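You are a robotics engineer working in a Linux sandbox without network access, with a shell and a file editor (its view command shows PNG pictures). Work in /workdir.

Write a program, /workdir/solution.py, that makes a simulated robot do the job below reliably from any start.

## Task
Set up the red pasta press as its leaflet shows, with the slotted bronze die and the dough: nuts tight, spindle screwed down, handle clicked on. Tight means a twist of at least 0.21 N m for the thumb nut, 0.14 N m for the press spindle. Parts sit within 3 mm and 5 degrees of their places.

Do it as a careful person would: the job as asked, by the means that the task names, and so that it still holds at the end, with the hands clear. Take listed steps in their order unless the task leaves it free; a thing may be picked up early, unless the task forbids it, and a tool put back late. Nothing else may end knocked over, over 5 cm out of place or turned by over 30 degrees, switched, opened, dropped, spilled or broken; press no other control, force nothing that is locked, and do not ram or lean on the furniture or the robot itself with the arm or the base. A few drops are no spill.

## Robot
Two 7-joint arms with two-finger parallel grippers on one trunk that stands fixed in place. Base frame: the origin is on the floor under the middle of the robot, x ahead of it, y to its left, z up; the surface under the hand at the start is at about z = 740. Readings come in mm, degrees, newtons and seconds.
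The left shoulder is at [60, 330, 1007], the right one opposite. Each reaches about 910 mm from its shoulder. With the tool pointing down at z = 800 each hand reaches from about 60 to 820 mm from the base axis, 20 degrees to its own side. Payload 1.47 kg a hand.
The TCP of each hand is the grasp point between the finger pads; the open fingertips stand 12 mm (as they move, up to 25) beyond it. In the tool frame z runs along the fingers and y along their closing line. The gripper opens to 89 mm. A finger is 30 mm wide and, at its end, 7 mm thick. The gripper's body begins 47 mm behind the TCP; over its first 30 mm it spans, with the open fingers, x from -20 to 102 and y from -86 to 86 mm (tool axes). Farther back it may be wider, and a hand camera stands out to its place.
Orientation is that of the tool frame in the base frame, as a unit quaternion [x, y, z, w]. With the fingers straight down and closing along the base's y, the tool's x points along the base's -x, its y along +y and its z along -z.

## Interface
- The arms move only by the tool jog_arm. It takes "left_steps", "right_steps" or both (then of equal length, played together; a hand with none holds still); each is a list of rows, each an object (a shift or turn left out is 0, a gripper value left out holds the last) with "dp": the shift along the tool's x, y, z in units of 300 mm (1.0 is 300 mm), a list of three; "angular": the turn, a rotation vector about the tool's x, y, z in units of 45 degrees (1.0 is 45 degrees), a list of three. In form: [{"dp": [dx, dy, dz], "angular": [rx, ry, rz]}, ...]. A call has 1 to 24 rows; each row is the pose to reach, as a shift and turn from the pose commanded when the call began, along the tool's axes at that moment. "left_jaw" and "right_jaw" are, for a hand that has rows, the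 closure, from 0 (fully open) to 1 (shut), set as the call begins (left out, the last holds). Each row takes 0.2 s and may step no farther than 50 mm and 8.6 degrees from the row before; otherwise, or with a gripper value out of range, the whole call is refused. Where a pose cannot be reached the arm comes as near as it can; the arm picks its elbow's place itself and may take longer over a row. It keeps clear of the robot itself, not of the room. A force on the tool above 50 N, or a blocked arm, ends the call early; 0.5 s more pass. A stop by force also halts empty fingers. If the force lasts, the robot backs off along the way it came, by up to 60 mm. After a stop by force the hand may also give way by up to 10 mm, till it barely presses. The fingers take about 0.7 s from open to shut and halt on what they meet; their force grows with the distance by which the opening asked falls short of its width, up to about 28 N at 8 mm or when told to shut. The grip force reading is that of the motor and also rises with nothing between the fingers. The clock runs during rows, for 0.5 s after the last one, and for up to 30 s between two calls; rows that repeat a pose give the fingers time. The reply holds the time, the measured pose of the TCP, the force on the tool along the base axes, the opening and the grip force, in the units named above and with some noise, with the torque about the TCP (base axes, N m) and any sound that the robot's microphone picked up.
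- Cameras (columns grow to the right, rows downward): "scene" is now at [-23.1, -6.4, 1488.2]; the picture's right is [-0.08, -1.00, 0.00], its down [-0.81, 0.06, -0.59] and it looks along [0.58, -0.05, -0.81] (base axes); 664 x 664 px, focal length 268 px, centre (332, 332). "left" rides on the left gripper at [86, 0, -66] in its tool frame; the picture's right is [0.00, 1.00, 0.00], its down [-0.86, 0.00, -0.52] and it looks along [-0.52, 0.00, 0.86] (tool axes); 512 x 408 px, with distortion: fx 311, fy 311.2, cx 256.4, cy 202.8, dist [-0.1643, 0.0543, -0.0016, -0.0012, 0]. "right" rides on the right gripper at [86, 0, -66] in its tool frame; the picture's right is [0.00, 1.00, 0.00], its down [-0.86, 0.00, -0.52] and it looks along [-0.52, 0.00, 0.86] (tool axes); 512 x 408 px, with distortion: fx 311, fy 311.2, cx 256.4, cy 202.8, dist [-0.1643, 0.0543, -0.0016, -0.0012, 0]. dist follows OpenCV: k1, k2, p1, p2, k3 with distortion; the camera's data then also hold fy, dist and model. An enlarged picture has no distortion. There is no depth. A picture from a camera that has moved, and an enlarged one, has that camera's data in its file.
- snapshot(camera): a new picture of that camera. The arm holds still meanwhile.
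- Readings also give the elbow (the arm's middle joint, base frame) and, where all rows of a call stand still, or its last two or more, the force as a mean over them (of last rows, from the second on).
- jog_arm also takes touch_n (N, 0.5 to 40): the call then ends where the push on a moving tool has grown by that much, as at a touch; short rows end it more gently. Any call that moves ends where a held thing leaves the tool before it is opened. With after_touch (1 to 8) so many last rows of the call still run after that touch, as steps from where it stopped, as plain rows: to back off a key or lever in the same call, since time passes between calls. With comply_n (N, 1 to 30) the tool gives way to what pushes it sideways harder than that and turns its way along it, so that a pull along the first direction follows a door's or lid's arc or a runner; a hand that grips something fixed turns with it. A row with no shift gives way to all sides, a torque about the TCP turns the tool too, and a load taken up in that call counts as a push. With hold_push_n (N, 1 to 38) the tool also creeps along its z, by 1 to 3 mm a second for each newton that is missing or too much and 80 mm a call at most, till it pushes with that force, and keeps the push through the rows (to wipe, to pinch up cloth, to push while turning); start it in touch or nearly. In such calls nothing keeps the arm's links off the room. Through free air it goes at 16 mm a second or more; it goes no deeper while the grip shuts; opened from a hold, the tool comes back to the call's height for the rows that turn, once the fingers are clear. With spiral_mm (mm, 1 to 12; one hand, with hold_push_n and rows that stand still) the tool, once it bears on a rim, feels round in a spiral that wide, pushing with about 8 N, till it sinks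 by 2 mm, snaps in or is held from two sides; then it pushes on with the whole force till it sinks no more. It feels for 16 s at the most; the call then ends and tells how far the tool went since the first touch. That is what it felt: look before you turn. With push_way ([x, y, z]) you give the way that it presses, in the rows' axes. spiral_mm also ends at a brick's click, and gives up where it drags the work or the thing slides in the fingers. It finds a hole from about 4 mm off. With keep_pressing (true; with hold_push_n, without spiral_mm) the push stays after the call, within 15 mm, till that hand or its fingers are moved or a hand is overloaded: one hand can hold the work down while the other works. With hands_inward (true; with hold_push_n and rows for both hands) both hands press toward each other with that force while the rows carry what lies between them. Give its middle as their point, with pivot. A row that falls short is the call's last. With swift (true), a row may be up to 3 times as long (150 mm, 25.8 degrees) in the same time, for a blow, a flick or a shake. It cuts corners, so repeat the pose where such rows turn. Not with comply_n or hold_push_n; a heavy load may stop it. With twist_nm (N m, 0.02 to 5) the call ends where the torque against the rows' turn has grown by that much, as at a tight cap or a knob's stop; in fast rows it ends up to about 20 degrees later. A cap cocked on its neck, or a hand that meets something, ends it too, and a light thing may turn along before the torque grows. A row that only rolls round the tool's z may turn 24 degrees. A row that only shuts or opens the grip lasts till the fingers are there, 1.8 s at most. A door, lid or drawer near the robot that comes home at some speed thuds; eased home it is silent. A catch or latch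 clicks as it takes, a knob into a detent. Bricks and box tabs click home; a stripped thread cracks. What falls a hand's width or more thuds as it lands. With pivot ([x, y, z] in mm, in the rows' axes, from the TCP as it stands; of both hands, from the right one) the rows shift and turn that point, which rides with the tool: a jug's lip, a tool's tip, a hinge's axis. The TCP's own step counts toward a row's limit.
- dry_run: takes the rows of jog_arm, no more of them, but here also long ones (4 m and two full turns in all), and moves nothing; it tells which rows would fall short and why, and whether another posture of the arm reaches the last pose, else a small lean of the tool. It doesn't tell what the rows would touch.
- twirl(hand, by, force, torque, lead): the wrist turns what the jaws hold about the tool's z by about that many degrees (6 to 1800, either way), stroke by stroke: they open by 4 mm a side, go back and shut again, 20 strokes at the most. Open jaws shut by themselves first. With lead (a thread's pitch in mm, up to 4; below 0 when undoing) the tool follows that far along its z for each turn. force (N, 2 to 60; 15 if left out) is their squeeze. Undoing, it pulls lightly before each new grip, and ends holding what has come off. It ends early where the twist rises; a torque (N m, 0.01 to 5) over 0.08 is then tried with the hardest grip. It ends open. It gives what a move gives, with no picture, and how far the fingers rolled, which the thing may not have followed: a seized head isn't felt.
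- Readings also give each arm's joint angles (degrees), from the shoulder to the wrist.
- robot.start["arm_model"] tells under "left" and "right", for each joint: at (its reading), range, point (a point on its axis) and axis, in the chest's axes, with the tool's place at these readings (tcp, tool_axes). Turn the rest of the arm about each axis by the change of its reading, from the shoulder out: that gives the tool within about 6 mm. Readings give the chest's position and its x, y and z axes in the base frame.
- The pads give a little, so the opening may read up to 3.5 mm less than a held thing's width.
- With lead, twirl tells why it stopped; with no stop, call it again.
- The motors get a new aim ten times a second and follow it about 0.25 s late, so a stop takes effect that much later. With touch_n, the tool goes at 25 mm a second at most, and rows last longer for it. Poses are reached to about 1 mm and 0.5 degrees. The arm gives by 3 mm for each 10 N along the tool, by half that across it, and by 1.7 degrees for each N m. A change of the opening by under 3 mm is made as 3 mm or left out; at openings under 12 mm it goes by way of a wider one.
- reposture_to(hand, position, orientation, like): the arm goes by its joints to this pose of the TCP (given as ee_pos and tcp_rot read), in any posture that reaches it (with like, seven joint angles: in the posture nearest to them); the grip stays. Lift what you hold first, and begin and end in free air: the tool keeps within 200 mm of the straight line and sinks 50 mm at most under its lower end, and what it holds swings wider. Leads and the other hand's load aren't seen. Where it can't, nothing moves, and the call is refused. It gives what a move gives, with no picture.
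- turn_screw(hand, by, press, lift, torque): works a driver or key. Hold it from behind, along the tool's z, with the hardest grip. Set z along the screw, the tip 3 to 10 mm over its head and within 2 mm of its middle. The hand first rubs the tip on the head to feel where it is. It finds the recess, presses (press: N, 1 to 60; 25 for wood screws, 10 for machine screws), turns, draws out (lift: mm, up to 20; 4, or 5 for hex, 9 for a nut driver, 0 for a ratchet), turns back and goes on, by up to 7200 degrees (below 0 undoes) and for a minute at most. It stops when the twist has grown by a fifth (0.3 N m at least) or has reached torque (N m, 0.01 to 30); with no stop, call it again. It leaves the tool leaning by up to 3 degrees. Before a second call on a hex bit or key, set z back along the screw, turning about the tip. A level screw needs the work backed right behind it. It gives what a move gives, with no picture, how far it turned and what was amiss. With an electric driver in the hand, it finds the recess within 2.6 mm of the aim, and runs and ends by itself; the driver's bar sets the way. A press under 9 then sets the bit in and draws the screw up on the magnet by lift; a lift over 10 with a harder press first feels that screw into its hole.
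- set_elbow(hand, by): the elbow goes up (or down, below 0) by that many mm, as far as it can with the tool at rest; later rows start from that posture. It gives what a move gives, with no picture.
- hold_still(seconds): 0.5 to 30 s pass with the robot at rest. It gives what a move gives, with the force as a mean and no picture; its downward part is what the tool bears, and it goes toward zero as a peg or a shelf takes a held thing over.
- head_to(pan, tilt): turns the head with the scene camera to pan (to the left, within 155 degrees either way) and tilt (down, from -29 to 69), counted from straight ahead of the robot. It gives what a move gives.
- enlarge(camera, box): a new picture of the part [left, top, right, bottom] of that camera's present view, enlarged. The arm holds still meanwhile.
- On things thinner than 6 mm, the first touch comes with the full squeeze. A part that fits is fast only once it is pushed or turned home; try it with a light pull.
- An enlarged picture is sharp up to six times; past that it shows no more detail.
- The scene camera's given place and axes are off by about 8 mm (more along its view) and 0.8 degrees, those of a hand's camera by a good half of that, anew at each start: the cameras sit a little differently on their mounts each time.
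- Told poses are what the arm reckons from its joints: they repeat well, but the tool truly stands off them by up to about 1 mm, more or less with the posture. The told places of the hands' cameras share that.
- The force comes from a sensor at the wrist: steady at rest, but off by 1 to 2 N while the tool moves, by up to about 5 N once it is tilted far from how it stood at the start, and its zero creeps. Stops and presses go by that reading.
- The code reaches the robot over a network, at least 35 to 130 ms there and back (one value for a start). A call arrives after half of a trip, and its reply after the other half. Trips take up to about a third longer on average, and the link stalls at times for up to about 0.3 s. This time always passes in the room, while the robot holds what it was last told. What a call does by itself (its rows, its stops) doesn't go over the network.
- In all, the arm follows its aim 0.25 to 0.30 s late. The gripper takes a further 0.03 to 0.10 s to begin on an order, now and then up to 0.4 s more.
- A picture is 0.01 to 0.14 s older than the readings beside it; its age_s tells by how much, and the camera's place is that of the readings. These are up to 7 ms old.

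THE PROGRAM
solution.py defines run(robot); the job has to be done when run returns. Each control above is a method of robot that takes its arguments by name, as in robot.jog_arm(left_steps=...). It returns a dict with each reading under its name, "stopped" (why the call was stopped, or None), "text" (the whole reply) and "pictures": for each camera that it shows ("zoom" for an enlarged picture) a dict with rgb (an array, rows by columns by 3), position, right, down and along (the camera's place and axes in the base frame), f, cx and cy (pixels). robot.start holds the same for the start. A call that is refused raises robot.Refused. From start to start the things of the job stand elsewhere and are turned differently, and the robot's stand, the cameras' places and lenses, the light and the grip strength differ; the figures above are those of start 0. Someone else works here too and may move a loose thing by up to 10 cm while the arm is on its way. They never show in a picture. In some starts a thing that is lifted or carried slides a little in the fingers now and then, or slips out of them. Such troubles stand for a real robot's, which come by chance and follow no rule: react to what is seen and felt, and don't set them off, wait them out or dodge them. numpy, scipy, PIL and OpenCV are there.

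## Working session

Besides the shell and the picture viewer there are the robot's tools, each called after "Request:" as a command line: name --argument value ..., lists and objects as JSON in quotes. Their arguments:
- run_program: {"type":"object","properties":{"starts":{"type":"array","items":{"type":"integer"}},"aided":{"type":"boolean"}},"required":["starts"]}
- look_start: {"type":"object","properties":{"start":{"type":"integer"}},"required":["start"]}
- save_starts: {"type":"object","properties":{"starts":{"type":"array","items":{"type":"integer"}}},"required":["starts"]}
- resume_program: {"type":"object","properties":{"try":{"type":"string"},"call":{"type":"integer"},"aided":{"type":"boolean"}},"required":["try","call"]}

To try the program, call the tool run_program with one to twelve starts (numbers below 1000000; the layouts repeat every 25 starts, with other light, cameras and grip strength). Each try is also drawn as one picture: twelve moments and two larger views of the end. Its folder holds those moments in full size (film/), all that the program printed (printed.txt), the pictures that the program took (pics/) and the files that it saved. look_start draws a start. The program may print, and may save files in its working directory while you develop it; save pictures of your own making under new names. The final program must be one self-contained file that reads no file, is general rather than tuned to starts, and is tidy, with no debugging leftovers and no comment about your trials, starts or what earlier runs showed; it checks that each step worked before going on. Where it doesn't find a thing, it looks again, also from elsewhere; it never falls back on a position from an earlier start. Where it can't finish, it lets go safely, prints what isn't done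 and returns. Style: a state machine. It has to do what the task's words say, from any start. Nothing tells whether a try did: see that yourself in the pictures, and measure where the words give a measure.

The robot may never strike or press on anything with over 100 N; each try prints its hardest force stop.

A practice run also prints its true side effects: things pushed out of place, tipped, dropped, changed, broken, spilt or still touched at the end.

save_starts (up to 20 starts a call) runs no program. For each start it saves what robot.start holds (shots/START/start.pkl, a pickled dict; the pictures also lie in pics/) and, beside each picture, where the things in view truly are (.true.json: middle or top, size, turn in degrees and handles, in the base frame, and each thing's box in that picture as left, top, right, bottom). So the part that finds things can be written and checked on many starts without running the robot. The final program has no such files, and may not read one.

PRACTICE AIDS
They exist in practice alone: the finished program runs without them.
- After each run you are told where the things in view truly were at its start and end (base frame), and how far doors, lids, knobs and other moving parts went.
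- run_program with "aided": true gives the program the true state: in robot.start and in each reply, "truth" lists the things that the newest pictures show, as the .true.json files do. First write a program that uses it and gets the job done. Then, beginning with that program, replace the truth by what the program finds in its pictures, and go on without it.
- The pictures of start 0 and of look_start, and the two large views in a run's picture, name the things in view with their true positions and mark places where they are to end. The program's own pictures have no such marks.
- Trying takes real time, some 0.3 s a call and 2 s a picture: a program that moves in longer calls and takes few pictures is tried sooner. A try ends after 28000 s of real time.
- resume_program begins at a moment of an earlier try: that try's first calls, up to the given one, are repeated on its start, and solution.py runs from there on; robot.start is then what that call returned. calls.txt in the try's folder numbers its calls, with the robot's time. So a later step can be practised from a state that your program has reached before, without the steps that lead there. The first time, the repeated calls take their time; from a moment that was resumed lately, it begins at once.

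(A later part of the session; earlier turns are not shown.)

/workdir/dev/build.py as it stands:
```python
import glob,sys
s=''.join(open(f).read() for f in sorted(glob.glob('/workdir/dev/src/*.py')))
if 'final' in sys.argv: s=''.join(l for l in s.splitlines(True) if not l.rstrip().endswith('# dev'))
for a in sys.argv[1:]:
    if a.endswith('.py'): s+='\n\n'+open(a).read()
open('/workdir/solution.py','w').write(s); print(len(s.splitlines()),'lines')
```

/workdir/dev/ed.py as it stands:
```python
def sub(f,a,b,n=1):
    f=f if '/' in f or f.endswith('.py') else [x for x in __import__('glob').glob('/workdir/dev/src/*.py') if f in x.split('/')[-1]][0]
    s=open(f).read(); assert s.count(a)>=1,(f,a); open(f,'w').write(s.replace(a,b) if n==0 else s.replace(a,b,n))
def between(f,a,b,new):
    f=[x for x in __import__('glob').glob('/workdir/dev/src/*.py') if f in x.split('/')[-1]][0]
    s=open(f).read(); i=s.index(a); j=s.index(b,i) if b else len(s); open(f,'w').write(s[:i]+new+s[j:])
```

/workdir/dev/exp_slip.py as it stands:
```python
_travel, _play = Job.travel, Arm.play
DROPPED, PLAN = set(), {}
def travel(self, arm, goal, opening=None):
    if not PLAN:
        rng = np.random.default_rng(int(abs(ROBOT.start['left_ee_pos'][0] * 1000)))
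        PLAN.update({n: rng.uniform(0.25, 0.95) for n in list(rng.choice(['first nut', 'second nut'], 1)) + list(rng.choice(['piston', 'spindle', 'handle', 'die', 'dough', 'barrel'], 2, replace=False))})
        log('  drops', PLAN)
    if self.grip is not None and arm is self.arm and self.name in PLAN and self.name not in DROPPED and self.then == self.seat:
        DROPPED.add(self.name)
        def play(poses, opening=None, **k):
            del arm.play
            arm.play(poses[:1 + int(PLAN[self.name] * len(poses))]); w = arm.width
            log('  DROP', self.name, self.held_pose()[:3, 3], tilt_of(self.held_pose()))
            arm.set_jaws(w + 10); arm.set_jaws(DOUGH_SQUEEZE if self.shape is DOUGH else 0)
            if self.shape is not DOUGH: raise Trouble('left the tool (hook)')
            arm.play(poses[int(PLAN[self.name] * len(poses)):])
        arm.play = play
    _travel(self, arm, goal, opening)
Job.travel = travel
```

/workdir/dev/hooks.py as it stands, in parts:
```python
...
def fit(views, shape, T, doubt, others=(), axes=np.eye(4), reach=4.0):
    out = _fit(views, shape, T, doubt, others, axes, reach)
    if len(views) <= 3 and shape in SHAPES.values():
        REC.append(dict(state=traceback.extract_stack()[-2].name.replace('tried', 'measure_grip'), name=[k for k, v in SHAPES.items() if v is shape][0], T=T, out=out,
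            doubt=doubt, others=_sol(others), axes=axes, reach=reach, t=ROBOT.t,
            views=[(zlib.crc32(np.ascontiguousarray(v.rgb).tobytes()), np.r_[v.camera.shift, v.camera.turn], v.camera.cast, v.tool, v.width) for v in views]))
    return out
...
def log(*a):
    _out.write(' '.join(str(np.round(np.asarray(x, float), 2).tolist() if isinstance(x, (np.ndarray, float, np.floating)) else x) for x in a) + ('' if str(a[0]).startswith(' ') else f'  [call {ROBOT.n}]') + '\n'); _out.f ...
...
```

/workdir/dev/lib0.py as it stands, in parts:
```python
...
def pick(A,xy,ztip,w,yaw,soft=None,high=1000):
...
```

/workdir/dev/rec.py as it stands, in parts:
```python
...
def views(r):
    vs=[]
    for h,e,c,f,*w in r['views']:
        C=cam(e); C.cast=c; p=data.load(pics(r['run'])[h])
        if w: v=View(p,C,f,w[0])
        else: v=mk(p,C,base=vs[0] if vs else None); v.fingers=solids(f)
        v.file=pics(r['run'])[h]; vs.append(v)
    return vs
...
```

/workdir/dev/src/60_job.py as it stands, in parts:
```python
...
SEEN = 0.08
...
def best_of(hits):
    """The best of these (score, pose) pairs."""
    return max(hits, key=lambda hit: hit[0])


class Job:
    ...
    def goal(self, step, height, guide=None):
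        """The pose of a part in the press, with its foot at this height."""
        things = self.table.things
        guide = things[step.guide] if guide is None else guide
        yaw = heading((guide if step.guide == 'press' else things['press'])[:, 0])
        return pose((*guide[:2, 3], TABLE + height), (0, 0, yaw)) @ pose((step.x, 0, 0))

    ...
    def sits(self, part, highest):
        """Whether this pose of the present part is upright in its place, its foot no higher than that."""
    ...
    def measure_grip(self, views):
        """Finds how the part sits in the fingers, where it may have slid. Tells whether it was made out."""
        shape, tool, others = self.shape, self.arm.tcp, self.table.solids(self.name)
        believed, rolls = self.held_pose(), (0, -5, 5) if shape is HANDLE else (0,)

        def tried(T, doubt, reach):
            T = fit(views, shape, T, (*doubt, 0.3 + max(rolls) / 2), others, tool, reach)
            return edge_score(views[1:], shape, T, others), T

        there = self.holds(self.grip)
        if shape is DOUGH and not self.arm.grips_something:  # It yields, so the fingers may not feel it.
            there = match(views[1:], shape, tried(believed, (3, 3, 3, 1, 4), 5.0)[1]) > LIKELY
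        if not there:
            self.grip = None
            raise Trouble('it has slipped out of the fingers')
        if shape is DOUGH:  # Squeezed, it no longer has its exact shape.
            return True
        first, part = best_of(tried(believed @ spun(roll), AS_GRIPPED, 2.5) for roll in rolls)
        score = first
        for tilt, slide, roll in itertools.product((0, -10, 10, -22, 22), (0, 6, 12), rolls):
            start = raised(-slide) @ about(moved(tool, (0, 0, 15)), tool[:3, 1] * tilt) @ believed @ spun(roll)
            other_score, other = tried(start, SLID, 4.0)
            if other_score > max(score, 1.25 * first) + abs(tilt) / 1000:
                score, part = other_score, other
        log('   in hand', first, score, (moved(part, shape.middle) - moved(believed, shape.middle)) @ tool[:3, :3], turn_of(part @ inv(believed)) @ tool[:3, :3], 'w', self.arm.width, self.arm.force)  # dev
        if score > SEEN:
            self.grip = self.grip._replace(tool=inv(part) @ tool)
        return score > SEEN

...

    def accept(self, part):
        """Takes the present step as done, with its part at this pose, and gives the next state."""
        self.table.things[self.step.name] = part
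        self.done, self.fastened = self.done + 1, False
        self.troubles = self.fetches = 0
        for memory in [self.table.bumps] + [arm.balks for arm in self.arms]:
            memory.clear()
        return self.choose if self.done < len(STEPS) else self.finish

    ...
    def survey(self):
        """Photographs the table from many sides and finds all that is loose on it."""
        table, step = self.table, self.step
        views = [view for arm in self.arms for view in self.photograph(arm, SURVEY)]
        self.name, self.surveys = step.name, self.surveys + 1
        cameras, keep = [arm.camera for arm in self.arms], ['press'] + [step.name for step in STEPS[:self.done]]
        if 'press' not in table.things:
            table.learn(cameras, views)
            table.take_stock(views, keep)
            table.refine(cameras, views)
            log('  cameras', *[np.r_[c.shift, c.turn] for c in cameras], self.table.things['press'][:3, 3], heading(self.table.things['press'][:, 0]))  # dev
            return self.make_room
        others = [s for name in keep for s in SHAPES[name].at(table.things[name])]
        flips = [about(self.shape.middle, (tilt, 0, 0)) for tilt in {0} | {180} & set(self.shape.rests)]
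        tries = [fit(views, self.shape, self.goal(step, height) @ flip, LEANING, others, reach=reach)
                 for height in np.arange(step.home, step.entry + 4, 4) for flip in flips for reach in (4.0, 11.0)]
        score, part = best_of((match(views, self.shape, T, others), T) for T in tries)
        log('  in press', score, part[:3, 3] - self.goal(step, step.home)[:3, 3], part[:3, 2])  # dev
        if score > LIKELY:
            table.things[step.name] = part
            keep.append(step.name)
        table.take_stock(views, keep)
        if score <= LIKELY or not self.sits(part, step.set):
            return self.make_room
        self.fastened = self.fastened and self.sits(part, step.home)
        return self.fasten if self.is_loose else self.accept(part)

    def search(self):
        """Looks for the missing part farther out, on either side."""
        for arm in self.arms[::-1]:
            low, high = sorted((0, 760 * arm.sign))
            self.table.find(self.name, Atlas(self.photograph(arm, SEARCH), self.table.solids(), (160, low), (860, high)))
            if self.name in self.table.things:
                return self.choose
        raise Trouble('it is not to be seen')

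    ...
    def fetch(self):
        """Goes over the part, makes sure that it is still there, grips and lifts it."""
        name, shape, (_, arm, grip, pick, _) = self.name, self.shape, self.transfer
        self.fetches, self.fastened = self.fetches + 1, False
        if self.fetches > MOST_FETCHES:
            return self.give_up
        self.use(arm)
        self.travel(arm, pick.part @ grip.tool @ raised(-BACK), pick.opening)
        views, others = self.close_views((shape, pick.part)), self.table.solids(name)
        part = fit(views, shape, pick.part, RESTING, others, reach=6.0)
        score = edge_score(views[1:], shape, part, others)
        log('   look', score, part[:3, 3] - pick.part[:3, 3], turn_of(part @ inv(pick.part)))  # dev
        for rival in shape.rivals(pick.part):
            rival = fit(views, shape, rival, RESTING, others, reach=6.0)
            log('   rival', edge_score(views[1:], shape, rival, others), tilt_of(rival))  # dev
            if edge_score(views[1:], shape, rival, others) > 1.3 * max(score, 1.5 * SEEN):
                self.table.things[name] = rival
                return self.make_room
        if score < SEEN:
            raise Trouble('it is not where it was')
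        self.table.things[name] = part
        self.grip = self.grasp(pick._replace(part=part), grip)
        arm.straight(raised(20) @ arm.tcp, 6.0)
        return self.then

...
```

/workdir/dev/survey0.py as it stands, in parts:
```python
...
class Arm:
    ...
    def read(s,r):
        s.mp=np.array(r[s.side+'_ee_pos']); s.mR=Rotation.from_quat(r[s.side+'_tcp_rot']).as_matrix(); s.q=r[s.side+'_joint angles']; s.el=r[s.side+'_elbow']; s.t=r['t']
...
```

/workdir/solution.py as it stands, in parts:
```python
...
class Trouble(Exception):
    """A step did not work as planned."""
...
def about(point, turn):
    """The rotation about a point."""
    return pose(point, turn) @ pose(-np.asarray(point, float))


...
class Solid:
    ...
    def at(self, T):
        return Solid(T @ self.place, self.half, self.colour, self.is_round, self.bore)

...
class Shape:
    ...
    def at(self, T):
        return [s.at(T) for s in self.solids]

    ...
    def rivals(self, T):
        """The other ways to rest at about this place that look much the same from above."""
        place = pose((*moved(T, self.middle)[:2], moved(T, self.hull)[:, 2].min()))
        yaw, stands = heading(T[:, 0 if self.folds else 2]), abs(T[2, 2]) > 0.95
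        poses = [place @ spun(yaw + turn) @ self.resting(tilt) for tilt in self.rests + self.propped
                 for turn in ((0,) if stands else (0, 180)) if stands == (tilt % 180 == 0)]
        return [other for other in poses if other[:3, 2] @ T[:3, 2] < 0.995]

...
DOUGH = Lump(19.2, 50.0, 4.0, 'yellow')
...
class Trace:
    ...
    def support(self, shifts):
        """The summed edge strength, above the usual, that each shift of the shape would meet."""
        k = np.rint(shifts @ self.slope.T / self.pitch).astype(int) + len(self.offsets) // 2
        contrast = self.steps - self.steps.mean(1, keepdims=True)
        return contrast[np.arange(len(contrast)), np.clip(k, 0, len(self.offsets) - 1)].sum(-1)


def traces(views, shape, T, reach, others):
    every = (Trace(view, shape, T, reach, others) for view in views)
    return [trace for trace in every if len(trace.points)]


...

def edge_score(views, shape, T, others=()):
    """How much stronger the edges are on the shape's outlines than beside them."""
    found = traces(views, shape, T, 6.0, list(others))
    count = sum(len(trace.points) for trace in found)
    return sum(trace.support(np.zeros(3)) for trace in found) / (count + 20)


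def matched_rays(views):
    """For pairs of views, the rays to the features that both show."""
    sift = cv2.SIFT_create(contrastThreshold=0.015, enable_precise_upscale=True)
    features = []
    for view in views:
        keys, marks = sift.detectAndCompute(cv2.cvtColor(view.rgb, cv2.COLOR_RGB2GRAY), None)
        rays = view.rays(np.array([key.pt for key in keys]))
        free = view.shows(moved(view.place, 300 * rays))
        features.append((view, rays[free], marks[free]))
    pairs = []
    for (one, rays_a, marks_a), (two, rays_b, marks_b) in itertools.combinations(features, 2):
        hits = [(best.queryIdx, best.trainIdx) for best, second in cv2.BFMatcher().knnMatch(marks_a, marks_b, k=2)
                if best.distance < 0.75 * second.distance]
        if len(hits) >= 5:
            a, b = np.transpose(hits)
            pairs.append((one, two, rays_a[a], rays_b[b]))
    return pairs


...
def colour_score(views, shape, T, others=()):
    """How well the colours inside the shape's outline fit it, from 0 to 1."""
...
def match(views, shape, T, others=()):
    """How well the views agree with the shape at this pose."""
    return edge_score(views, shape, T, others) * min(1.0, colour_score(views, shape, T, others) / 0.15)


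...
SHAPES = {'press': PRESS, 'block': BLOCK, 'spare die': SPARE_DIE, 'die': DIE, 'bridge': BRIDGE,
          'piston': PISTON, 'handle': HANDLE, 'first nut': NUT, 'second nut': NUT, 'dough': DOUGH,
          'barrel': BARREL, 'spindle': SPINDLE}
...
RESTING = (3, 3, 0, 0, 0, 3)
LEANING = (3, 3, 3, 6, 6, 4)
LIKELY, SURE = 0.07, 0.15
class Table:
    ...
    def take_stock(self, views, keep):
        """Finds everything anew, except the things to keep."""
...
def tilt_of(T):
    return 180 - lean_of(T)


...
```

View /tmp/m.png

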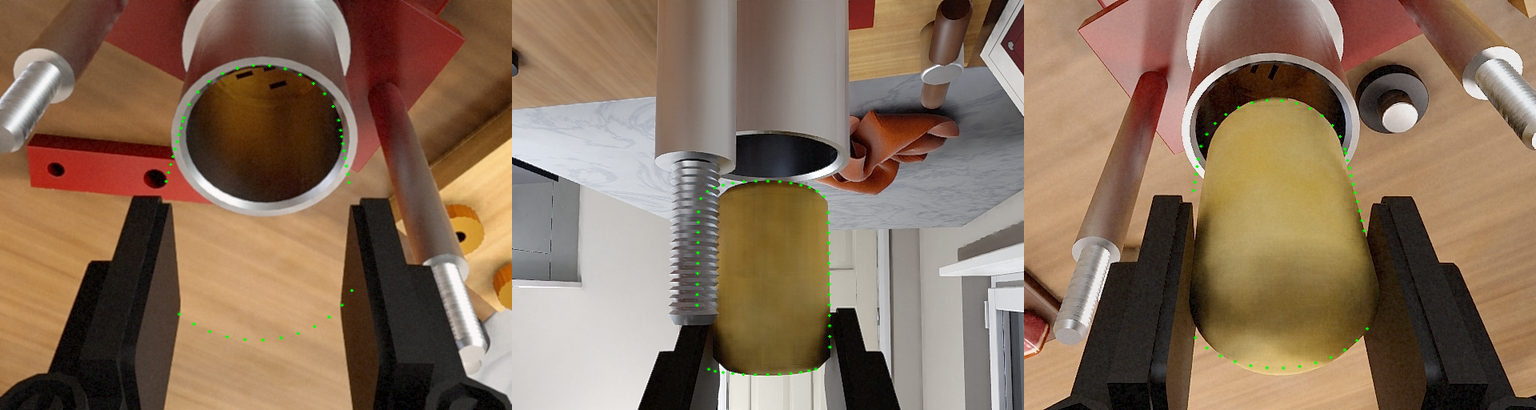

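```bash
cd /workdir/dev; export OMP_NUM_THREADS=1; PYTHONPATH=. python3 - <<'E'
from ed import *
between('vision','def edge_score(','def matched_rays','''def edge_sum(views, shape, T, others=()):
    """By how much the edges are stronger on the shape's outlines than beside them, and at how many points."""
    found = traces(views, shape, T, 6.0, list(others))
    return sum(trace.support(np.zeros(3)) for trace in found), sum(len(trace.points) for trace in found)


def edge_score(views, shape, T, others=()):
    """How well the shape's outlines lie on edges, in the mean."""
    total, count = edge_sum(views, shape, T, others)
    return total / (count + 20)


''')
between('job',"        for rival in shape.rivals(pick.part):","        if score < SEEN:\n            raise Trouble('it is not where","""        for rival in shape.rivals(pick.part):
            rival = fit(views, shape, rival, RESTING, others, reach=6.0)
            explained, by_rival = (edge_sum(views[1:], shape, T, others)[0] for T in (part, rival))
            log('   rival', edge_score(views[1:], shape, rival, others), by_rival / max(explained, 1e-3), tilt_of(rival))  # dev
            if by_rival > 1.12 * explained and edge_score(views[1:], shape, rival, others) > 1.5 * SEEN:
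                self.table.things[name] = rival
                return self.make_room
""")
between('job',"        others = [s for name in keep for s in","        self.fastened = self.fastened and self.sits","""        part = self.in_press(views, [s for name in keep for s in SHAPES[name].at(table.things[name])])
        if part is not None:
            table.things[step.name] = part
            keep.append(step.name)
        table.take_stock(views, keep)
        if part is None or not self.sits(part, step.set):
            return self.make_room
""")
sub('job',"    def accept(self, part):",'''    def in_press(self, views, others):
        """The pose of the present part if the views show it in its place or stuck on its way there, else None."""
        step, shape = self.step, self.shape
        hits = [(0.0, None)]
        for height, tilt, reach in itertools.product(np.arange(step.home, step.entry + 4, 4),
                                                     {0} | {180} & set(shape.rests), (4.0, 11.0)):
            T = fit(views, shape, self.goal(step, height) @ about(shape.middle, (tilt, 0, 0)), LEANING, others, reach=reach)
            score = match(views, shape, T, others)
            if score > (SURE if tilt else LIKELY / 2 if shape is DOUGH else LIKELY):
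                hits.append((score, T))
        log('  in press', *[(round(s, 2), (T[:3, 3] - self.goal(step, step.home)[:3, 3]).round(1), T[:3, 2].round(2)) for s, T in [best_of(hits)] if s])  # dev
        return best_of(hits)[1]

    def accept(self, part):''')
sub('job',"""        if shape is DOUGH:
            score, part = colour_score(views[1:], shape, home, others), home""","""        if shape is DOUGH:  # In the barrel's shade it shows only a part of its colour.
            score, part = 2 * colour_score(views[1:], shape, home, others), home""")
sub('job',"(160, low), (860, high)","(220, low), (860, high)")
E
python3 build.py hooks.py exp_slip.py; python3 -c "import ast;ast.parse(open('/workdir/solution.py').read())"; grep -n "def survey" -A28 src/60_job.py
```

```text
1917 lines
309:    def survey(self):
310-        """Photographs the table from many sides and finds all that is loose on it."""
311-        table, step = self.table, self.step
312-        views = [view for arm in self.arms for view in self.photograph(arm, SURVEY)]
313-        self.name, self.surveys = step.name, self.surveys + 1
314-        cameras, keep = [arm.camera for arm in self.arms], ['press'] + [step.name for step in STEPS[:self.done]]
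315-        if 'press' not in table.things:
316-            table.learn(cameras, views)
317-            table.take_stock(views, keep)
318-            table.refine(cameras, views)
319-            log('  cameras', *[np.r_[c.shift, c.turn] for c in cameras], self.table.things['press'][:3, 3], heading(self.table.things['press'][:, 0]))  # dev
320-            return self.make_room
321-        part = self.in_press(views, [s for name in keep for s in SHAPES[name].at(table.things[name])])
322-        if part is not None:
323-            table.things[step.name] = part
324-            keep.append(step.name)
325-        table.take_stock(views, keep)
326-        if part is None or not self.sits(part, step.set):
327-            return self.make_room
328-        self.fastened = self.fastened and self.sits(part, step.home)
329-        return self.fasten if self.is_loose else self.accept(part)
330-
331-    def search(self):
332-        """Looks for the missing part farther out, on either side."""
333-        for arm in self.arms[::-1]:
334-            low, high = sorted((0, 760 * arm.sign))
335-            self.table.find(self.name, Atlas(self.photograph(arm, SEARCH), self.table.solids(), (220, low), (860, high)))
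336-            if self.name in self.table.things:
337-                return self.choose
```

```bash
cd /workdir/dev; export OMP_NUM_THREADS=1; PYTHONPATH=. python3 - <<'E'
from ed import *
between('job',"    def in_press(self","    def accept(self, part):",'''    def in_press(self, views, others):
        """The pose of the present part if the views show it in its place or stuck on its way there, else None."""
        step, shape = self.step, self.shape
        flips = [about(shape.middle, (tilt, 0, 0)) for tilt in {0} | {180} & set(shape.rests)]
        tries = [fit(views, shape, self.goal(step, height) @ flip, LEANING, others, reach=reach)
                 for height in np.arange(step.home, step.entry + 4, 4) for flip in flips for reach in (4.0, 11.0)]
        score, part = best_of((match(views, shape, T, others), T) for T in tries)
        log('  in press', score, part[:3, 3] - self.goal(step, step.home)[:3, 3], part[:3, 2])  # dev
        enough = SURE if tilt_of(part) > 90 else LIKELY / 2 if shape is DOUGH else LIKELY
        return part if score > enough else None

''')
E
python3 build.py hooks.py exp_slip.py; python3 -c "import ast;ast.parse(open('/workdir/solution.py').read())"
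```

```text
1915 lines
```

Request:
run_program --starts '[75,77,79,81,83,86]'

```text
start 75: the program ran to its end; ended at 2407 s after 995 calls; force stops 0; side effects: none; picture: runs/035_start75/film.png
truly, at the start (base frame, mm): slotted bronze die middle [590.0, 172.0, 749.0], turned 7.0 degrees; press barrel middle [673.0, 192.0, 777.0], turned -169.0 degrees; pasta dough middle [717.0, 64.0, 765.0], turned -72.0 degrees; press piston middle [477.0, 146.0, 754.0], turned 152.0 degrees; press bridge middle [377.0, -6.0, 747.0], turned 24.0 degrees; thumb nut middle [566.0, -137.0, 773.0], turned 100.0 degrees; thumb nut middle [577.0, -196.0, 773.0], turned 100.0 degrees; press spindle middle [476.0, -170.0, 752.0], turned -179.0 degrees; press handle middle [709.0, -141.0, 781.0], turned -80.0 degrees; four-hole die middle [495.0, 230.0, 749.0], turned -90.0 degrees; smoked duck chunk middle [499.0, 324.0, 762.0], turned 87.0 degrees; smoked duck chunk middle [573.0, 324.0, 762.0], turned 77.0 degrees; smoked duck chunk middle [536.0, 376.0, 762.0], turned -103.0 degrees
truly, at the end (base frame, mm): press barrel middle [641.0, 39.0, 859.0], turned 150.0 degrees; press piston middle [642.0, 39.0, 896.0], turned 141.0 degrees; press bridge middle [640.0, 41.0, 922.0], turned -90.0 degrees; thumb nut middle [640.0, -15.0, 936.0], turned 159.0 degrees; thumb nut middle [640.0, 95.0, 936.0], turned -149.0 degrees; press spindle middle [640.0, 41.0, 948.0], turned 180.0 degrees; press handle middle [640.0, 41.0, 990.0], turned 90.0 degrees; smoked duck chunk middle [536.0, 376.0, 762.0], turned -103.0 degrees; small enamel pan middle [610.0, 550.0, 762.0], turned -90.0 degrees; smoked duck chunk middle [499.0, 324.0, 762.0], turned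 87.0 degrees
122 die: left the tool (hook)
356 piston: left the tool (hook)
578 first nut: left the tool (hook)
698 handle: stopped in row 8 (right hand): the held thing left the tool; the commanded pose is now the measured one
1687 second nut: stopped in row 5 (right hand): the held thing left the tool; the commanded pose is now the measured one
2407 The press is set up.

start 77: the program ran to its end; ended at 2196 s after 944 calls; force stops 0; side effects: none; picture: runs/035_start77/film.png
truly, at the start (base frame, mm): slotted bronze die middle [590.0, 261.0, 749.0], turned 119.0 degrees; press barrel middle [710.0, 255.0, 777.0], turned -84.0 degrees; pasta dough middle [458.0, -141.0, 765.0], turned 155.0 degrees; press piston middle [558.0, 67.0, 754.0], turned 86.0 degrees; press bridge middle [432.0, 214.0, 747.0], turned -89.0 degrees; thumb nut middle [551.0, -56.0, 773.0], turned 89.0 degrees; thumb nut middle [549.0, -116.0, 773.0], turned 89.0 degrees; press spindle middle [484.0, 54.0, 752.0], turned 88.0 degrees; press handle middle [690.0, -89.0, 781.0], turned -91.0 degrees
truly, at the end (base frame, mm): press barrel middle [641.0, 90.0, 859.0], turned -128.0 degrees; press piston middle [642.0, 91.0, 896.0], turned 75.0 degrees; press bridge middle [641.0, 89.0, 922.0], turned -90.0 degrees; thumb nut middle [640.0, 145.0, 936.0], turned 49.0 degrees; thumb nut middle [640.0, 35.0, 936.0], turned -21.0 degrees; press spindle middle [641.0, 89.0, 948.0], turned 159.0 degrees; press handle middle [641.0, 89.0, 990.0], turned -90.0 degrees; smoked duck chunk middle [536.0, 426.0, 762.0], turned -103.0 degrees; smoked duck chunk middle [499.0, 374.0, 762.0], turned 87.0 degrees; small enamel pan middle [610.0, 600.0, 762.0],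 turned -90.0 degrees; smoked duck chunk middle [610.0, 426.0, 762.0], turned 104.0 degrees; smoked duck chunk middle [573.0, 374.0, 762.0], turned 77.0 degrees
157 barrel: left the tool (hook)
439 first nut: left the tool (hook)
1036 second nut: the fingers did not shut on it
1992 handle: left the tool (hook)
2196 The press is set up.

start 79: the program ran to its end; ended at 637 s after 254 calls; force stops 0; side effects: none; picture: runs/035_start79/film.png
truly, at the start (base frame, mm): slotted bronze die middle [678.0, 184.0, 749.0], turned -78.0 degrees; press barrel middle [754.0, 184.0, 777.0], turned -94.0 degrees; pasta dough middle [571.0, 113.0, 765.0], turned -114.0 degrees; press piston middle [563.0, 18.0, 754.0], turned 116.0 degrees; press bridge middle [500.0, -66.0, 747.0], turned -176.0 degrees; thumb nut middle [604.0, -140.0, 773.0], turned 78.0 degrees; thumb nut middle [591.0, -198.0, 773.0], turned 78.0 degrees; press spindle middle [509.0, -152.0, 752.0], turned 136.0 degrees; press handle middle [734.0, -199.0, 781.0], turned -102.0 degrees; smoked duck chunk middle [549.0, 274.0, 762.0], turned 87.0 degrees; four-hole die middle [545.0, 180.0, 749.0], turned -90.0 degrees; smoked duck chunk middle [586.0, 326.0, 762.0], turned -103.0 degrees; smoked duck chunk middle [623.0, 274.0, 762.0], turned 77.0 degrees
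truly, at the end (base frame, mm): slotted bronze die middle [672.0, -10.0, 828.0], turned -54.0 degrees; press barrel middle [754.0, 184.0, 777.0], turned -94.0 degrees; pasta dough middle [571.0, 113.0, 765.0], turned -114.0 degrees; press piston middle [563.0, 18.0, 754.0], turned 116.0 degrees; press bridge middle [500.0, -66.0, 747.0], turned -176.0 degrees; thumb nut middle [604.0, -140.0, 773.0], turned 78.0 degrees; thumb nut middle [591.0, -198.0, 773.0], turned 78.0 degrees; press spindle middle [509.0, -152.0, 752.0], turned 136.0 degrees; press handle middle [734.0, -199.0, 781.0], turned -102.0 degrees
188 die: left the tool (hook)
262 die: no hand can get at it
454 die: it is not to be seen
625 die: it is not to be seen
637 Not done: die, barrel, dough, piston, bridge, first nut, second nut, spindle, handle

start 81: the program ran to its end; ended at 1554 s after 677 calls; force stops 0; side effects: pp die was dropped, not set down; pp spindle was dropped, not set down; pp nut1 was dropped, not set down; picture: runs/035_start81/film.png
truly, at the start (base frame, mm): slotted bronze die middle [721.0, 47.0, 749.0], turned -149.0 degrees; press barrel middle [681.0, 206.0, 777.0], turned -68.0 degrees; pasta dough middle [363.0, 113.0, 765.0], turned 140.0 degrees; press piston middle [512.0, 95.0, 754.0], turned 58.0 degrees; press bridge middle [363.0, -83.0, 747.0], turned 115.0 degrees; thumb nut middle [501.0, -160.0, 773.0], turned 116.0 degrees; thumb nut middle [527.0, -214.0, 773.0], turned 116.0 degrees; press spindle middle [383.0, 34.0, 752.0], turned -45.0 degrees; press handle middle [640.0, -126.0, 781.0], turned -64.0 degrees; press parts block middle [577.0, -156.0, 758.0], turned -64.0 degrees; four-hole die middle [495.0, 230.0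, 749.0], turned -90.0 degrees
truly, at the end (base frame, mm): press barrel middle [641.0, 40.0, 859.0], turned -128.0 degrees; press piston middle [642.0, 39.0, 896.0], turned 68.0 degrees; press bridge middle [640.0, 40.0, 922.0], turned 90.0 degrees; thumb nut middle [640.0, 95.0, 936.0], turned 75.0 degrees; thumb nut middle [640.0, -15.0, 936.0], turned 35.0 degrees; press spindle middle [640.0, 40.0, 948.0], turned -123.0 degrees; press handle middle [640.0, 40.0, 990.0], turned -90.0 degrees; smoked duck chunk middle [536.0, 376.0, 762.0], turned -103.0 degrees; small enamel pan middle [610.0, 550.0, 762.0], turned -90.0 degrees; smoked duck chunk middle [499.0, 324.0, 762.0], turned 87.0 degrees
126 die: left the tool (hook)
713 second nut: left the tool (hook)
1169 spindle: left the tool (hook)
1554 The press is set up.

start 83: the program ran to its end; ended at 1249 s after 574 calls; force stops 0; side effects: none; picture: runs/035_start83/film.png
truly, at the start (base frame, mm): slotted bronze die middle [572.0, 220.0, 749.0], turned -114.0 degrees; press barrel middle [667.0, 203.0, 777.0], turned 82.0 degrees; pasta dough middle [535.0, 105.0, 765.0], turned -170.0 degrees; press piston middle [524.0, -21.0, 754.0], turned 24.0 degrees; press bridge middle [439.0, 97.0, 747.0], turned 125.0 degrees; thumb nut middle [484.0, -140.0, 773.0], turned 103.0 degrees; thumb nut middle [497.0, -199.0, 773.0], turned 103.0 degrees; press spindle middle [721.0, 85.0, 752.0], turned 57.0 degrees; press handle middle [627.0, -138.0, 781.0], turned -77.0 degrees; four-hole die middle [495.0, 230.0, 749.0], turned -90.0 degrees; smoked duck chunk middle [499.0, 324.0, 762.0], turned 87.0 degrees; smoked duck chunk middle [573.0, 324.0, 762.0], turned 77.0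 degrees; press parts block middle [559.0, -154.0, 758.0], turned -77.0 degrees; smoked duck chunk middle [536.0, 376.0, 762.0], turned -103.0 degrees
truly, at the end (base frame, mm): press barrel middle [641.0, 39.0, 860.0], turned 42.0 degrees; press piston middle [641.0, 39.0, 896.0], turned 34.0 degrees; press bridge middle [640.0, 39.0, 922.0], turned 90.0 degrees; thumb nut middle [640.0, 95.0, 936.0], turned 62.0 degrees; press spindle middle [721.0, 85.0, 752.0], turned 57.0 degrees; press handle middle [627.0, -138.0, 781.0], turned -77.0 degrees; smoked duck chunk middle [536.0, 376.0, 762.0], turned -103.0 degrees; small enamel pan middle [610.0, 550.0, 762.0], turned -90.0 degrees; smoked duck chunk middle [499.0, 324.0, 762.0], turned 87.0 degrees
300 first nut: left the tool (hook)
759 second nut: it is not to be seen
923 second nut: it is not to be seen
1084 second nut: it is not to be seen
1242 second nut: the fingers did not shut on it
1249 Not done: second nut, spindle, handle

start 86: the program ran to its end; ended at 807 s after 346 calls; force stops 0; side effects: none; picture: runs/035_start86/film.png
truly, at the start (base frame, mm): slotted bronze die middle [619.0, 223.0, 749.0], turned -134.0 degrees; press barrel middle [558.0, 129.0, 777.0], turned 112.0 degrees; pasta dough middle [506.0, -177.0, 765.0], turned 13.0 degrees; press piston middle [378.0, -113.0, 754.0], turned 107.0 degrees; press bridge middle [483.0, 58.0, 747.0], turned 87.0 degrees; thumb nut middle [582.0, -91.0, 773.0], turned 94.0 degrees; thumb nut middle [586.0, -151.0, 773.0], turned 94.0 degrees; press spindle middle [386.0, 26.0, 752.0], turned 98.0 degrees; press handle middle [724.0, -111.0, 781.0], turned -86.0 degrees; four-hole die middle [495.0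, 230.0, 749.0], turned -90.0 degrees; smoked duck chunk middle [499.0, 324.0, 762.0], turned 87.0 degrees
truly, at the end (base frame, mm): press barrel middle [640.0, 41.0, 859.0], turned 132.0 degrees; pasta dough middle [640.0, 41.0, 857.0], turned 32.0 degrees; press piston middle [316.0, -171.0, 754.0], turned 111.0 degrees; press bridge middle [483.0, 58.0, 747.0], turned 87.0 degrees; thumb nut middle [582.0, -91.0, 773.0], turned 94.0 degrees; thumb nut middle [586.0, -151.0, 773.0], turned 94.0 degrees; press spindle middle [386.0, 26.0, 752.0], turned 98.0 degrees; press handle middle [724.0, -111.0, 781.0], turned -86.0 degrees; smoked duck chunk middle [536.0, 376.0, 762.0], turned -103.0 degrees; small enamel pan middle [610.0, 550.0, 762.0], turned -90.0 degrees; smoked duck chunk middle [499.0, 324.0, 762.0], turned 87.0 degrees
118 die: left the tool (hook)
481 piston: it is not where it was
588 piston: the fingers did not shut on it
696 piston: the fingers did not shut on it
800 piston: the fingers did not shut on it
807 Not done: piston, bridge, first nut, second nut, spindle, handle
```

```bash
cd /workdir/dev; sed 's/\.0\([], ]\)/\1/g; s/, /,/g' ../runs/035_start86/log.txt | cut -c1-200 | awk '/^4[0-9][0-9].*(fetch|choose) piston/{p=1} p' | head -100
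```

```text
476.6 fetch piston  [call 209]
   look 0 [4.13,-3.57,-0] [-0,-0,0]
   rival 0.01 3.19 180.0
  !! piston: it is not where it was
480.6 recover piston  [call 212]
481.9 survey piston  [call 213]
  in press 0.08 [-0.39,1.84,4.35] [0.01,-0.02,1]
  found block 0.27 [653.99,-115.19,753] [-0,0,1] 0.27 [0.27,0.27,0.14]
  found spare die 0.3 [495.12,231.08,749] [0,-0,1] 0.3 [0.31]
  found bridge 0.23 [483.05,58.84,747] [0,-0,1] 0.23 [0.23,0.07,0.11]
  found handle 0.19 [723.89,-110.37,780.7] [-0,-0,1] 0.19 [0.11,0.18]
  found first nut 0.23 [586.21,-150.22,773.5] [0,-0,1] 0.23 [0.05,0.23,0.22]
  found second nut 0.22 [581.87,-90.4,773.5] [0,0,1] 0.22 [0.04,0.22]
  found spindle 0.2 [386.39,27.1,751.7] [-0.58,-0.8,0.16] 0.2 [0.05,0.14,0.07,0.21]
543.4 make_room piston  [call 246]
543.4 choose piston  [call 246]
   plan piston left seat cost 0 0.1 0.01 w 20 36 36 [641,41,929,1,1,150] [640,40,925,0,0,150]
543.4 fetch piston  [call 246]
   look 0.17 [0.7,-0.06,0] [0,0,0.22]
   rival 0.13 0.72 180.0
   grasp 0.78 w 0 21.8 [0.3,0.6,0]
  !! piston: the fingers did not shut on it
588.1 recover piston  [call 256]
589.3 survey piston  [call 257]
   untwist left [-114.6,50.4,124.6,101,-42,108.1,7.3]
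  in press 0.08 [-0.36,2.08,4.17] [0.02,-0.02,1]
  found block 0.26 [653.98,-115.18,753] [-0,0,1] 0.26 [0.26,0.14]
  found spare die 0.31 [495.08,231.33,749] [0,-0,1] 0.31 [0.31]
  found bridge 0.24 [483.01,59.01,747] [0,0,1] 0.24 [0.24,0.11,0.11]
  found handle 0.18 [724.02,-110.38,780.7] [-0,0,1] 0.18 [0.1,0.18]
  found first nut 0.22 [586.17,-150.15,773.5] [0,-0,1] 0.22 [0.05,0.22,0.22]
  found second nut 0.22 [581.91,-90.36,773.5] [0,-0,1] 0.22 [0.03,0.22]
  found spindle 0.2 [386.22,27.18,751.7] [-0.57,-0.8,0.16] 0.2 [0.04,0.13,0.07,0.2]
652.8 make_room piston  [call 290]
652.8 choose piston  [call 290]
   plan piston left seat cost 0.52 0.11 0.01 w 20 36 36 [641,41,929,1,1,150] [640,40,925,0,0,150]
652.8 fetch piston  [call 290]
   look 0.17 [0.52,-0.2,0] [0,0,0.11]
   rival 0.14 0.8 180.0
   grasp 0.54 w 0 22.9 [0.3,0.8,-0.3]
  !! piston: the fingers did not shut on it
695.5 recover piston  [call 300]
696.7 survey piston  [call 301]
  in press 0.1 [-0.19,1.8,4.06] [0.01,-0.02,1]
  found block 0.26 [653.95,-115.3,753] [-0,0,1] 0.26 [0.26,0.26,0.13]
  found spare die 0.32 [494.97,231.15,749] [0,-0,1] 0.32 [0.32]
  found bridge 0.23 [483.01,58.94,747] [0,0,1] 0.23 [0.23,0.11,0.1]
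  found handle 0.18 [723.8,-110.48,780.7] [-0,0,1] 0.18 [0.09,0.18]
  found first nut 0.23 [586.16,-150.24,773.5] [-0,-0,1] 0.23 [0.05,0.23,0.22]
  found second nut 0.22 [581.9,-90.33,773.5] [0,-0,1] 0.22 [0.04,0.22]
  found spindle 0.2 [386.3,27.13,751.7] [-0.57,-0.8,0.16] 0.2 [0.05,0.13,0.07,0.2]
756.1 make_room piston  [call 333]
756.1 choose piston  [call 333]
   plan piston left seat cost 0.34 0.1 0.01 w 20 36 36 [641,41,929,1,1,150] [640,40,925,0,0,150]
756.1 fetch piston  [call 333]
   look 0.16 [0.64,0,0] [0,0,0.13]
   rival 0.13 0.79 180.0
   grasp 0.48 w 0 21.8 [-0.1,1.6,0.2]
  !! piston: the fingers did not shut on it
799.8 give_up piston  [call 343]
  !! Not done: piston,bridge,first nut,second nut,spindle,handle
```

View /workdir/runs/035_start86/film.png

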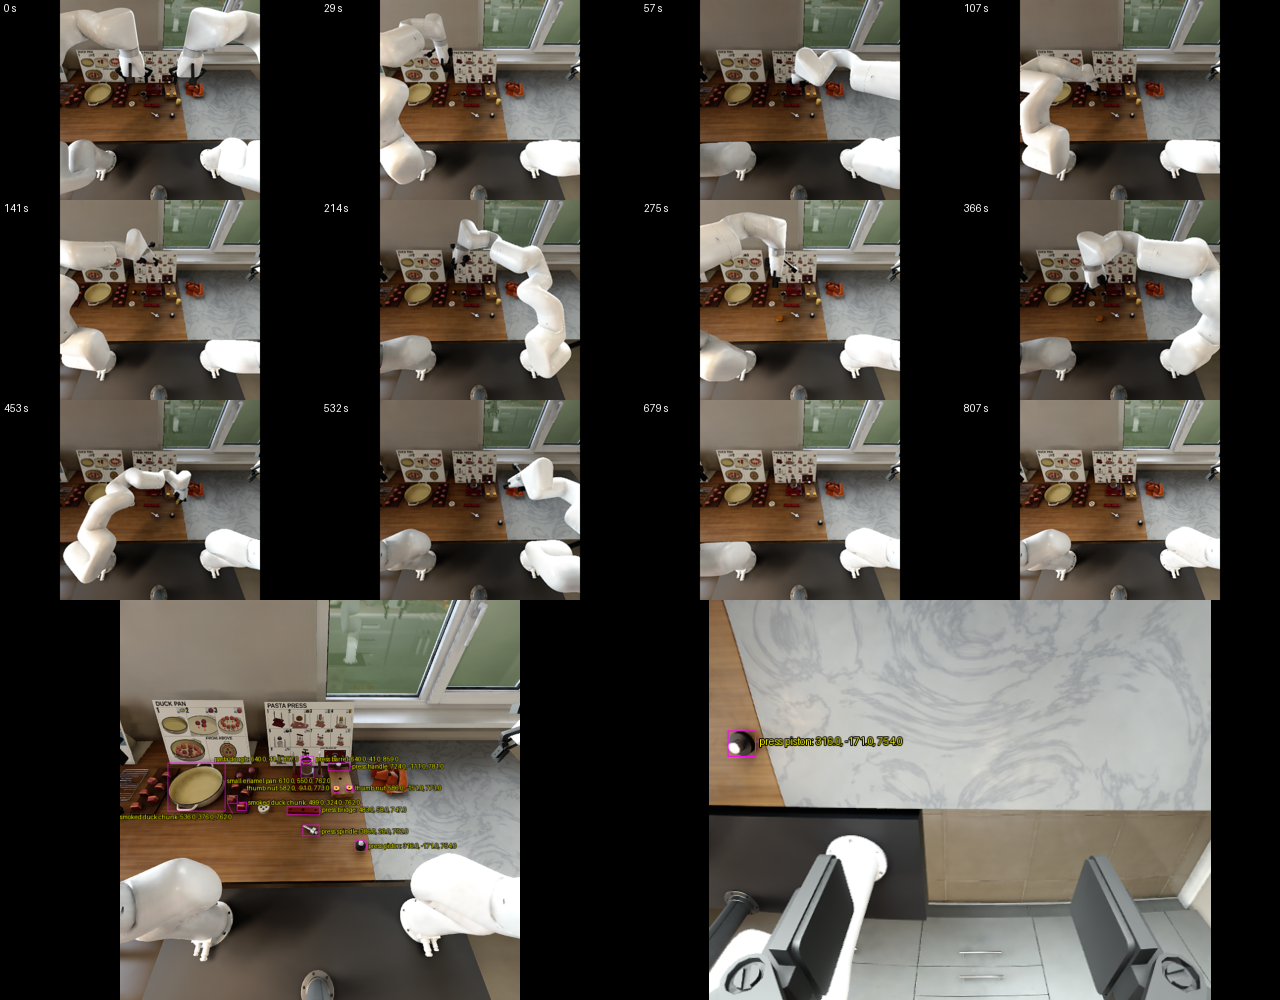

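```bash
cd /workdir/dev; sed 's/\.0\([], ]\)/\1/g; s/, /,/g' ../runs/035_start83/log.txt | cut -c1-200 | awk '/DROP first nut/{p=1} p' | grep -v 'stroke\|pull\|found \(block\|spare\|handle\|spindle\)' | head -70; echo; sed 's/\.0\([], ]\)/\1/g; s/, /,/g' ../runs/035_start79/log.txt | cut -c1-200 | awk '/DROP die/{p=1} p' | grep -v 'found \(block\|spare\|handle\|spindle\|bridge\|pist\|first\|second\|dough\|barrel\)'; grep -h 'in press' ../runs/03[0-5]*/log.txt -B3 | grep -h 'in press\|survey' | paste - - | awk '{print $3,$4,$(NF-6), $(NF-5),$(NF-4),$(NF-3),$NF}' | sort | awk '$3>0.045' | head -80
```

```text
  DROP first nut [599.5,35.71,977.4] 0.19
  !! first nut: left the tool (hook)
299.5 recover first nut  [call 167]
300.7 survey first nut  [call 168]
  in press 0 [0.55,9.29,-8.1] [0.05,0,1]
  found first nut 0.28 [496.72,-198.54,773.5] [-0,-0,1] 0.28 [0.06,0.28]
  found second nut 0.06 [621.15,-279.13,747.5] [-0,0,1] 0.06 [0.03,0.05,0.02,0.04]
357.9 make_room first nut  [call 199]
357.9 choose first nut  [call 199]
   plan first nut left seat cost 0 0 0 w 28 44 44 [497,-199,793,0,-0,131] [639,95,964,0,0,90]
357.9 fetch first nut  [call 199]
   untwist right [12.5,-18,-35.6,104,-10.5,90.8,-22]
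   look 0.43 [-0.29,0.87,-0] [-0,-0,0]
   rival 0.13 0.42 180.0
   grasp 0.28 w 27.9 28 [-0.4,0,0.1]
410.1 seat first nut  [call 209]
   carry 20 25.0
   in hand 0.4 0.4 [-0.18,-0.31,-0] [-0.02,-0.58,-0] w 27.9 [-0.1,-0.1,-0.5]
   seat (0,0) [-0.03,0.01]
   touch -0.4 [0.2,0.3,0.8]
437.6 fasten first nut  [call 226]
437.6 screw first nut  [call 226]
   screw left 0 0 300 [639,95,956,-0,-0,300]
   untwist left [-81.8,-19.4,40.1,104.5,12.4,91,-43.4]
   grasp 0.67 w 27.3 27.7 [-0.6,0,0.1]
   tighten 16.5 0.01 [0.06,0.01,0.03,-0.1,0.01,0.02,0.2,0.25,0.25,0.31] heard: thud,thud
689.1 check first nut  [call 323]
   check 0.42 [0.04,-0.4,0] 0.0
689.1 choose first nut  [call 325]
689.1 search second nut  [call 325]
  found second nut 0.06 [621.53,-280.61,747.5] [0,0,1] 0.06 [0.04,0.05,0.05,0.05]
   untwist right [12.5,-18.2,-35.8,104.7,-10.3,90.2,-21.7]
  found second nut 0.01 [482.47,708.71,747.5] [-0,-0,1] 0.01 [0,0,0,0]
  !! second nut: it is not to be seen
759.3 recover second nut  [call 366]
767.4 survey second nut  [call 367]
   untwist left [13.5,-18.5,-36.4,104.7,-11.1,90.1,-21.5]
  in press 0 [-9.97,-2.4,2.69] [0.02,0.03,1]
  found second nut 0.05 [620.89,-279.2,747.5] [-0,0,1] 0.05 [0.03,0.04,0.03,0.04]
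830 make_room second nut  [call 400]
830 choose second nut  [call 400]
830 search second nut  [call 400]
  found second nut 0.06 [621.79,-280.78,747.5] [0,0,1] 0.06 [0.05,0,0.05,0.03]
   untwist right [21.2,-20.1,-42.1,104,-13.3,91.3,-19.2]
  found second nut 0 [482.91,708.69,747.5] [0,-0,1] 0 [0,0,0,0]
  !! second nut: it is not to be seen
923.2 recover second nut  [call 438]
933 survey second nut  [call 439]
  in press 0 [8.14,-2.56,16.85] [0.04,0.05,1]
  found second nut 0.06 [621.58,-279.81,747.5] [0,0,1] 0.06 [0.03,0.06,0.04,0.04]
990.9 make_room second nut  [call 470]
990.9 choose second nut  [call 470]
990.9 search second nut  [call 470]
  found second nut 0.07 [621.8,-280.81,747.5] [0,0,1] 0.07 [0.04,0.05,0.05,0.05]
   untwist right [72.2,31.3,-125.7,103.2,25.1,95.8,-55.3]
  found second nut 0 [482.65,708.43,747.5] [-0,-0,1] 0 [0,0,0,0]
  !! second nut: it is not to be seen
1084.3 recover second nut  [call 508]
1091.5 survey second nut  [call 509]
   untwist left [21.4,-20.4,-42.1,104.2,-13.5,91.1,-19]
  in press 0 [8.05,-8.53,17.1] [-0.03,-0,-1]
  found second nut 0.05 [584.94,-339.95,747.5] [-0,0,1] 0.05 [0.02,0.04,0.05,0.02]
1153.9 make_room second nut  [call 542]
1153.9 choose second nut  [call 542]
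1153.9 search second nut  [call 542]
  found second nut 0.07 [621.76,-280.59,747.5] [0,0,1] 0.07 [0.04,0.05,0.05,0.04]
1209.8 choose second nut  [call 560]
   plan second nut right seat cost 0.63 2.02 0 w 28 44 44 [622,-281,769,-0,0,180] [640,-15,966,0,0,150]
1209.8 fetch second nut  [call 560]
   untwist right [72.7,31,-125.9,103.2,24.7,95.6,-55.1]

  DROP die [688.99,-10.59,879.6] 0.34
  !! die: left the tool (hook)
187.8 recover die  [call 72]
189.1 survey die  [call 73]
  in press 0.1 [-1.56,0.33,-6.87] [0.15,0.12,0.98]
261.9 make_room die  [call 108]
261.9 choose die  [call 108]
  !! die: no hand can get at it
261.9 recover die  [call 108]
293.3 survey die  [call 109]
  in press 0.07 [0.35,1.4,1.72] [0.01,-0.01,1]
  found die 0.04 [578.92,-191.42,775] [0,-0,1] 0.04 [0.03,0.03,0.04]
358.6 make_room die  [call 141]
358.6 choose die  [call 141]
358.6 search die  [call 141]
  found die 0.05 [662.73,-32.64,838.77] [-0.97,-0.23,0] 0.05 [0.04,0.02,0.01,0.02]
   untwist right [19.4,-20.1,-40.8,104.7,-12.8,90.6,-19.7]
  found die 0.05 [815.94,500.54,770.49] [0.97,-0,0.24] 0.02 [0.01,0.03,0.05,0.01]
  !! die: it is not to be seen
454.4 recover die  [call 179]
461.5 survey die  [call 180]
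   untwist left [15.5,-18.8,-37.9,104.5,-11.6,90.6,-21]
  in press 0.07 [-1.76,-0.11,-6.81] [0.13,-0.04,0.99]
  found die 0.03 [580.34,-190.33,775] [0,-0,1] 0.03 [0.02,0.03,0.02]
527.6 make_room die  [call 213]
527.6 choose die  [call 213]
527.6 search die  [call 213]
  found die 0.06 [658.6,-35.27,838.77] [0.98,0.22,-0] 0.04 [0.06,0.06,0.03,0.02]
   untwist right [86.7,23.5,-132.7,104.1,17.2,92.1,-47.7]
  found die 0.04 [798.96,498.07,768.89] [0.98,-0.01,0.22] 0.02 [0.01,0.04,0.01,0.01]
  !! die: it is not to be seen
625.3 give_up die  [call 251]
   untwist left [28.5,-22.7,-46.6,103.9,-16.3,92.1,-16.5]
  !! Not done: die,barrel,dough,piston,bridge,first nut,second nut,spindle,handle
barrel [call 0.05 [-0.38, 0.86, 84.97] -1.0]
die [call 0.07 [-1.76, -0.11, -6.81] 0.99]
die [call 0.07 [0.35, 1.4, 1.72] 1.0]
die [call 0.1 [-1.56, 0.33, -6.87] 0.98]
die [call 0.25 [7.65, -6.04, 3.85] 0.97]
dough [call 0.09 [0.12, 0.59, -0.7] 1.0]
dough [call 0.1 [0.85, 5.18, -0.67] 1.0]
handle [call 0.05 [-2.69, -0.55, -1.5] 1.0]
handle [call 0.05 [-2.93, -0.55, 1.42] 1.0]
handle [call 0.05 [-4.51, -1.37, 10.4] 1.0]
handle [call 0.06 [-1.92, 0.25, -1.33] 1.0]
handle [call 0.06 [4.27, 2.69, 4.5] 1.0]
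piston [call 0.05 [-0.03, -0.18, 4.07] 1.0]
piston [call 0.05 [-0.18, -0.47, 3.43] 1.0]
piston [call 0.05 [-0.5, -0.12, 3.11] 1.0]
piston [call 0.05 [0.48, 0.04, 13.98] -1.0]
piston [call 0.06 [-0.21, -0.01, 14.02] -1.0]
piston [call 0.06 [-1.41, 0.61, 5.27] 1.0]
piston [call 0.06 [-1.67, 0.12, 6.86] 1.0]
piston [call 0.07 [-2.02, 0.79, 4.68] 1.0]
piston [call 0.08 [-0.36, 2.08, 4.17] 1.0]
piston [call 0.08 [-0.39, 1.84, 4.35] 1.0]
piston [call 0.09 [-0.3, -0.38, 14.33] -1.0]
piston [call 0.09 [-0.35, -0.34, 14.65] -1.0]
piston [call 0.1 [-0.19, 1.8, 4.06] 1.0]
piston [call 0.26 [1.09, -0.53, 2.4] 1.0]
second nut 0.29 [0.2, -0.39, 8.69] 1.0]
spindle [call 0.05 [0.01, -0.89, 17.64] 1.0]
spindle [call 0.26 [1.16, 0.61, -0.29] 1.0]
spindle [call 0.26 [1.23, 0.56, 0.17] 1.0]
spindle [call 0.27 [0.81, 0.9, -0.32] 1.0]
```

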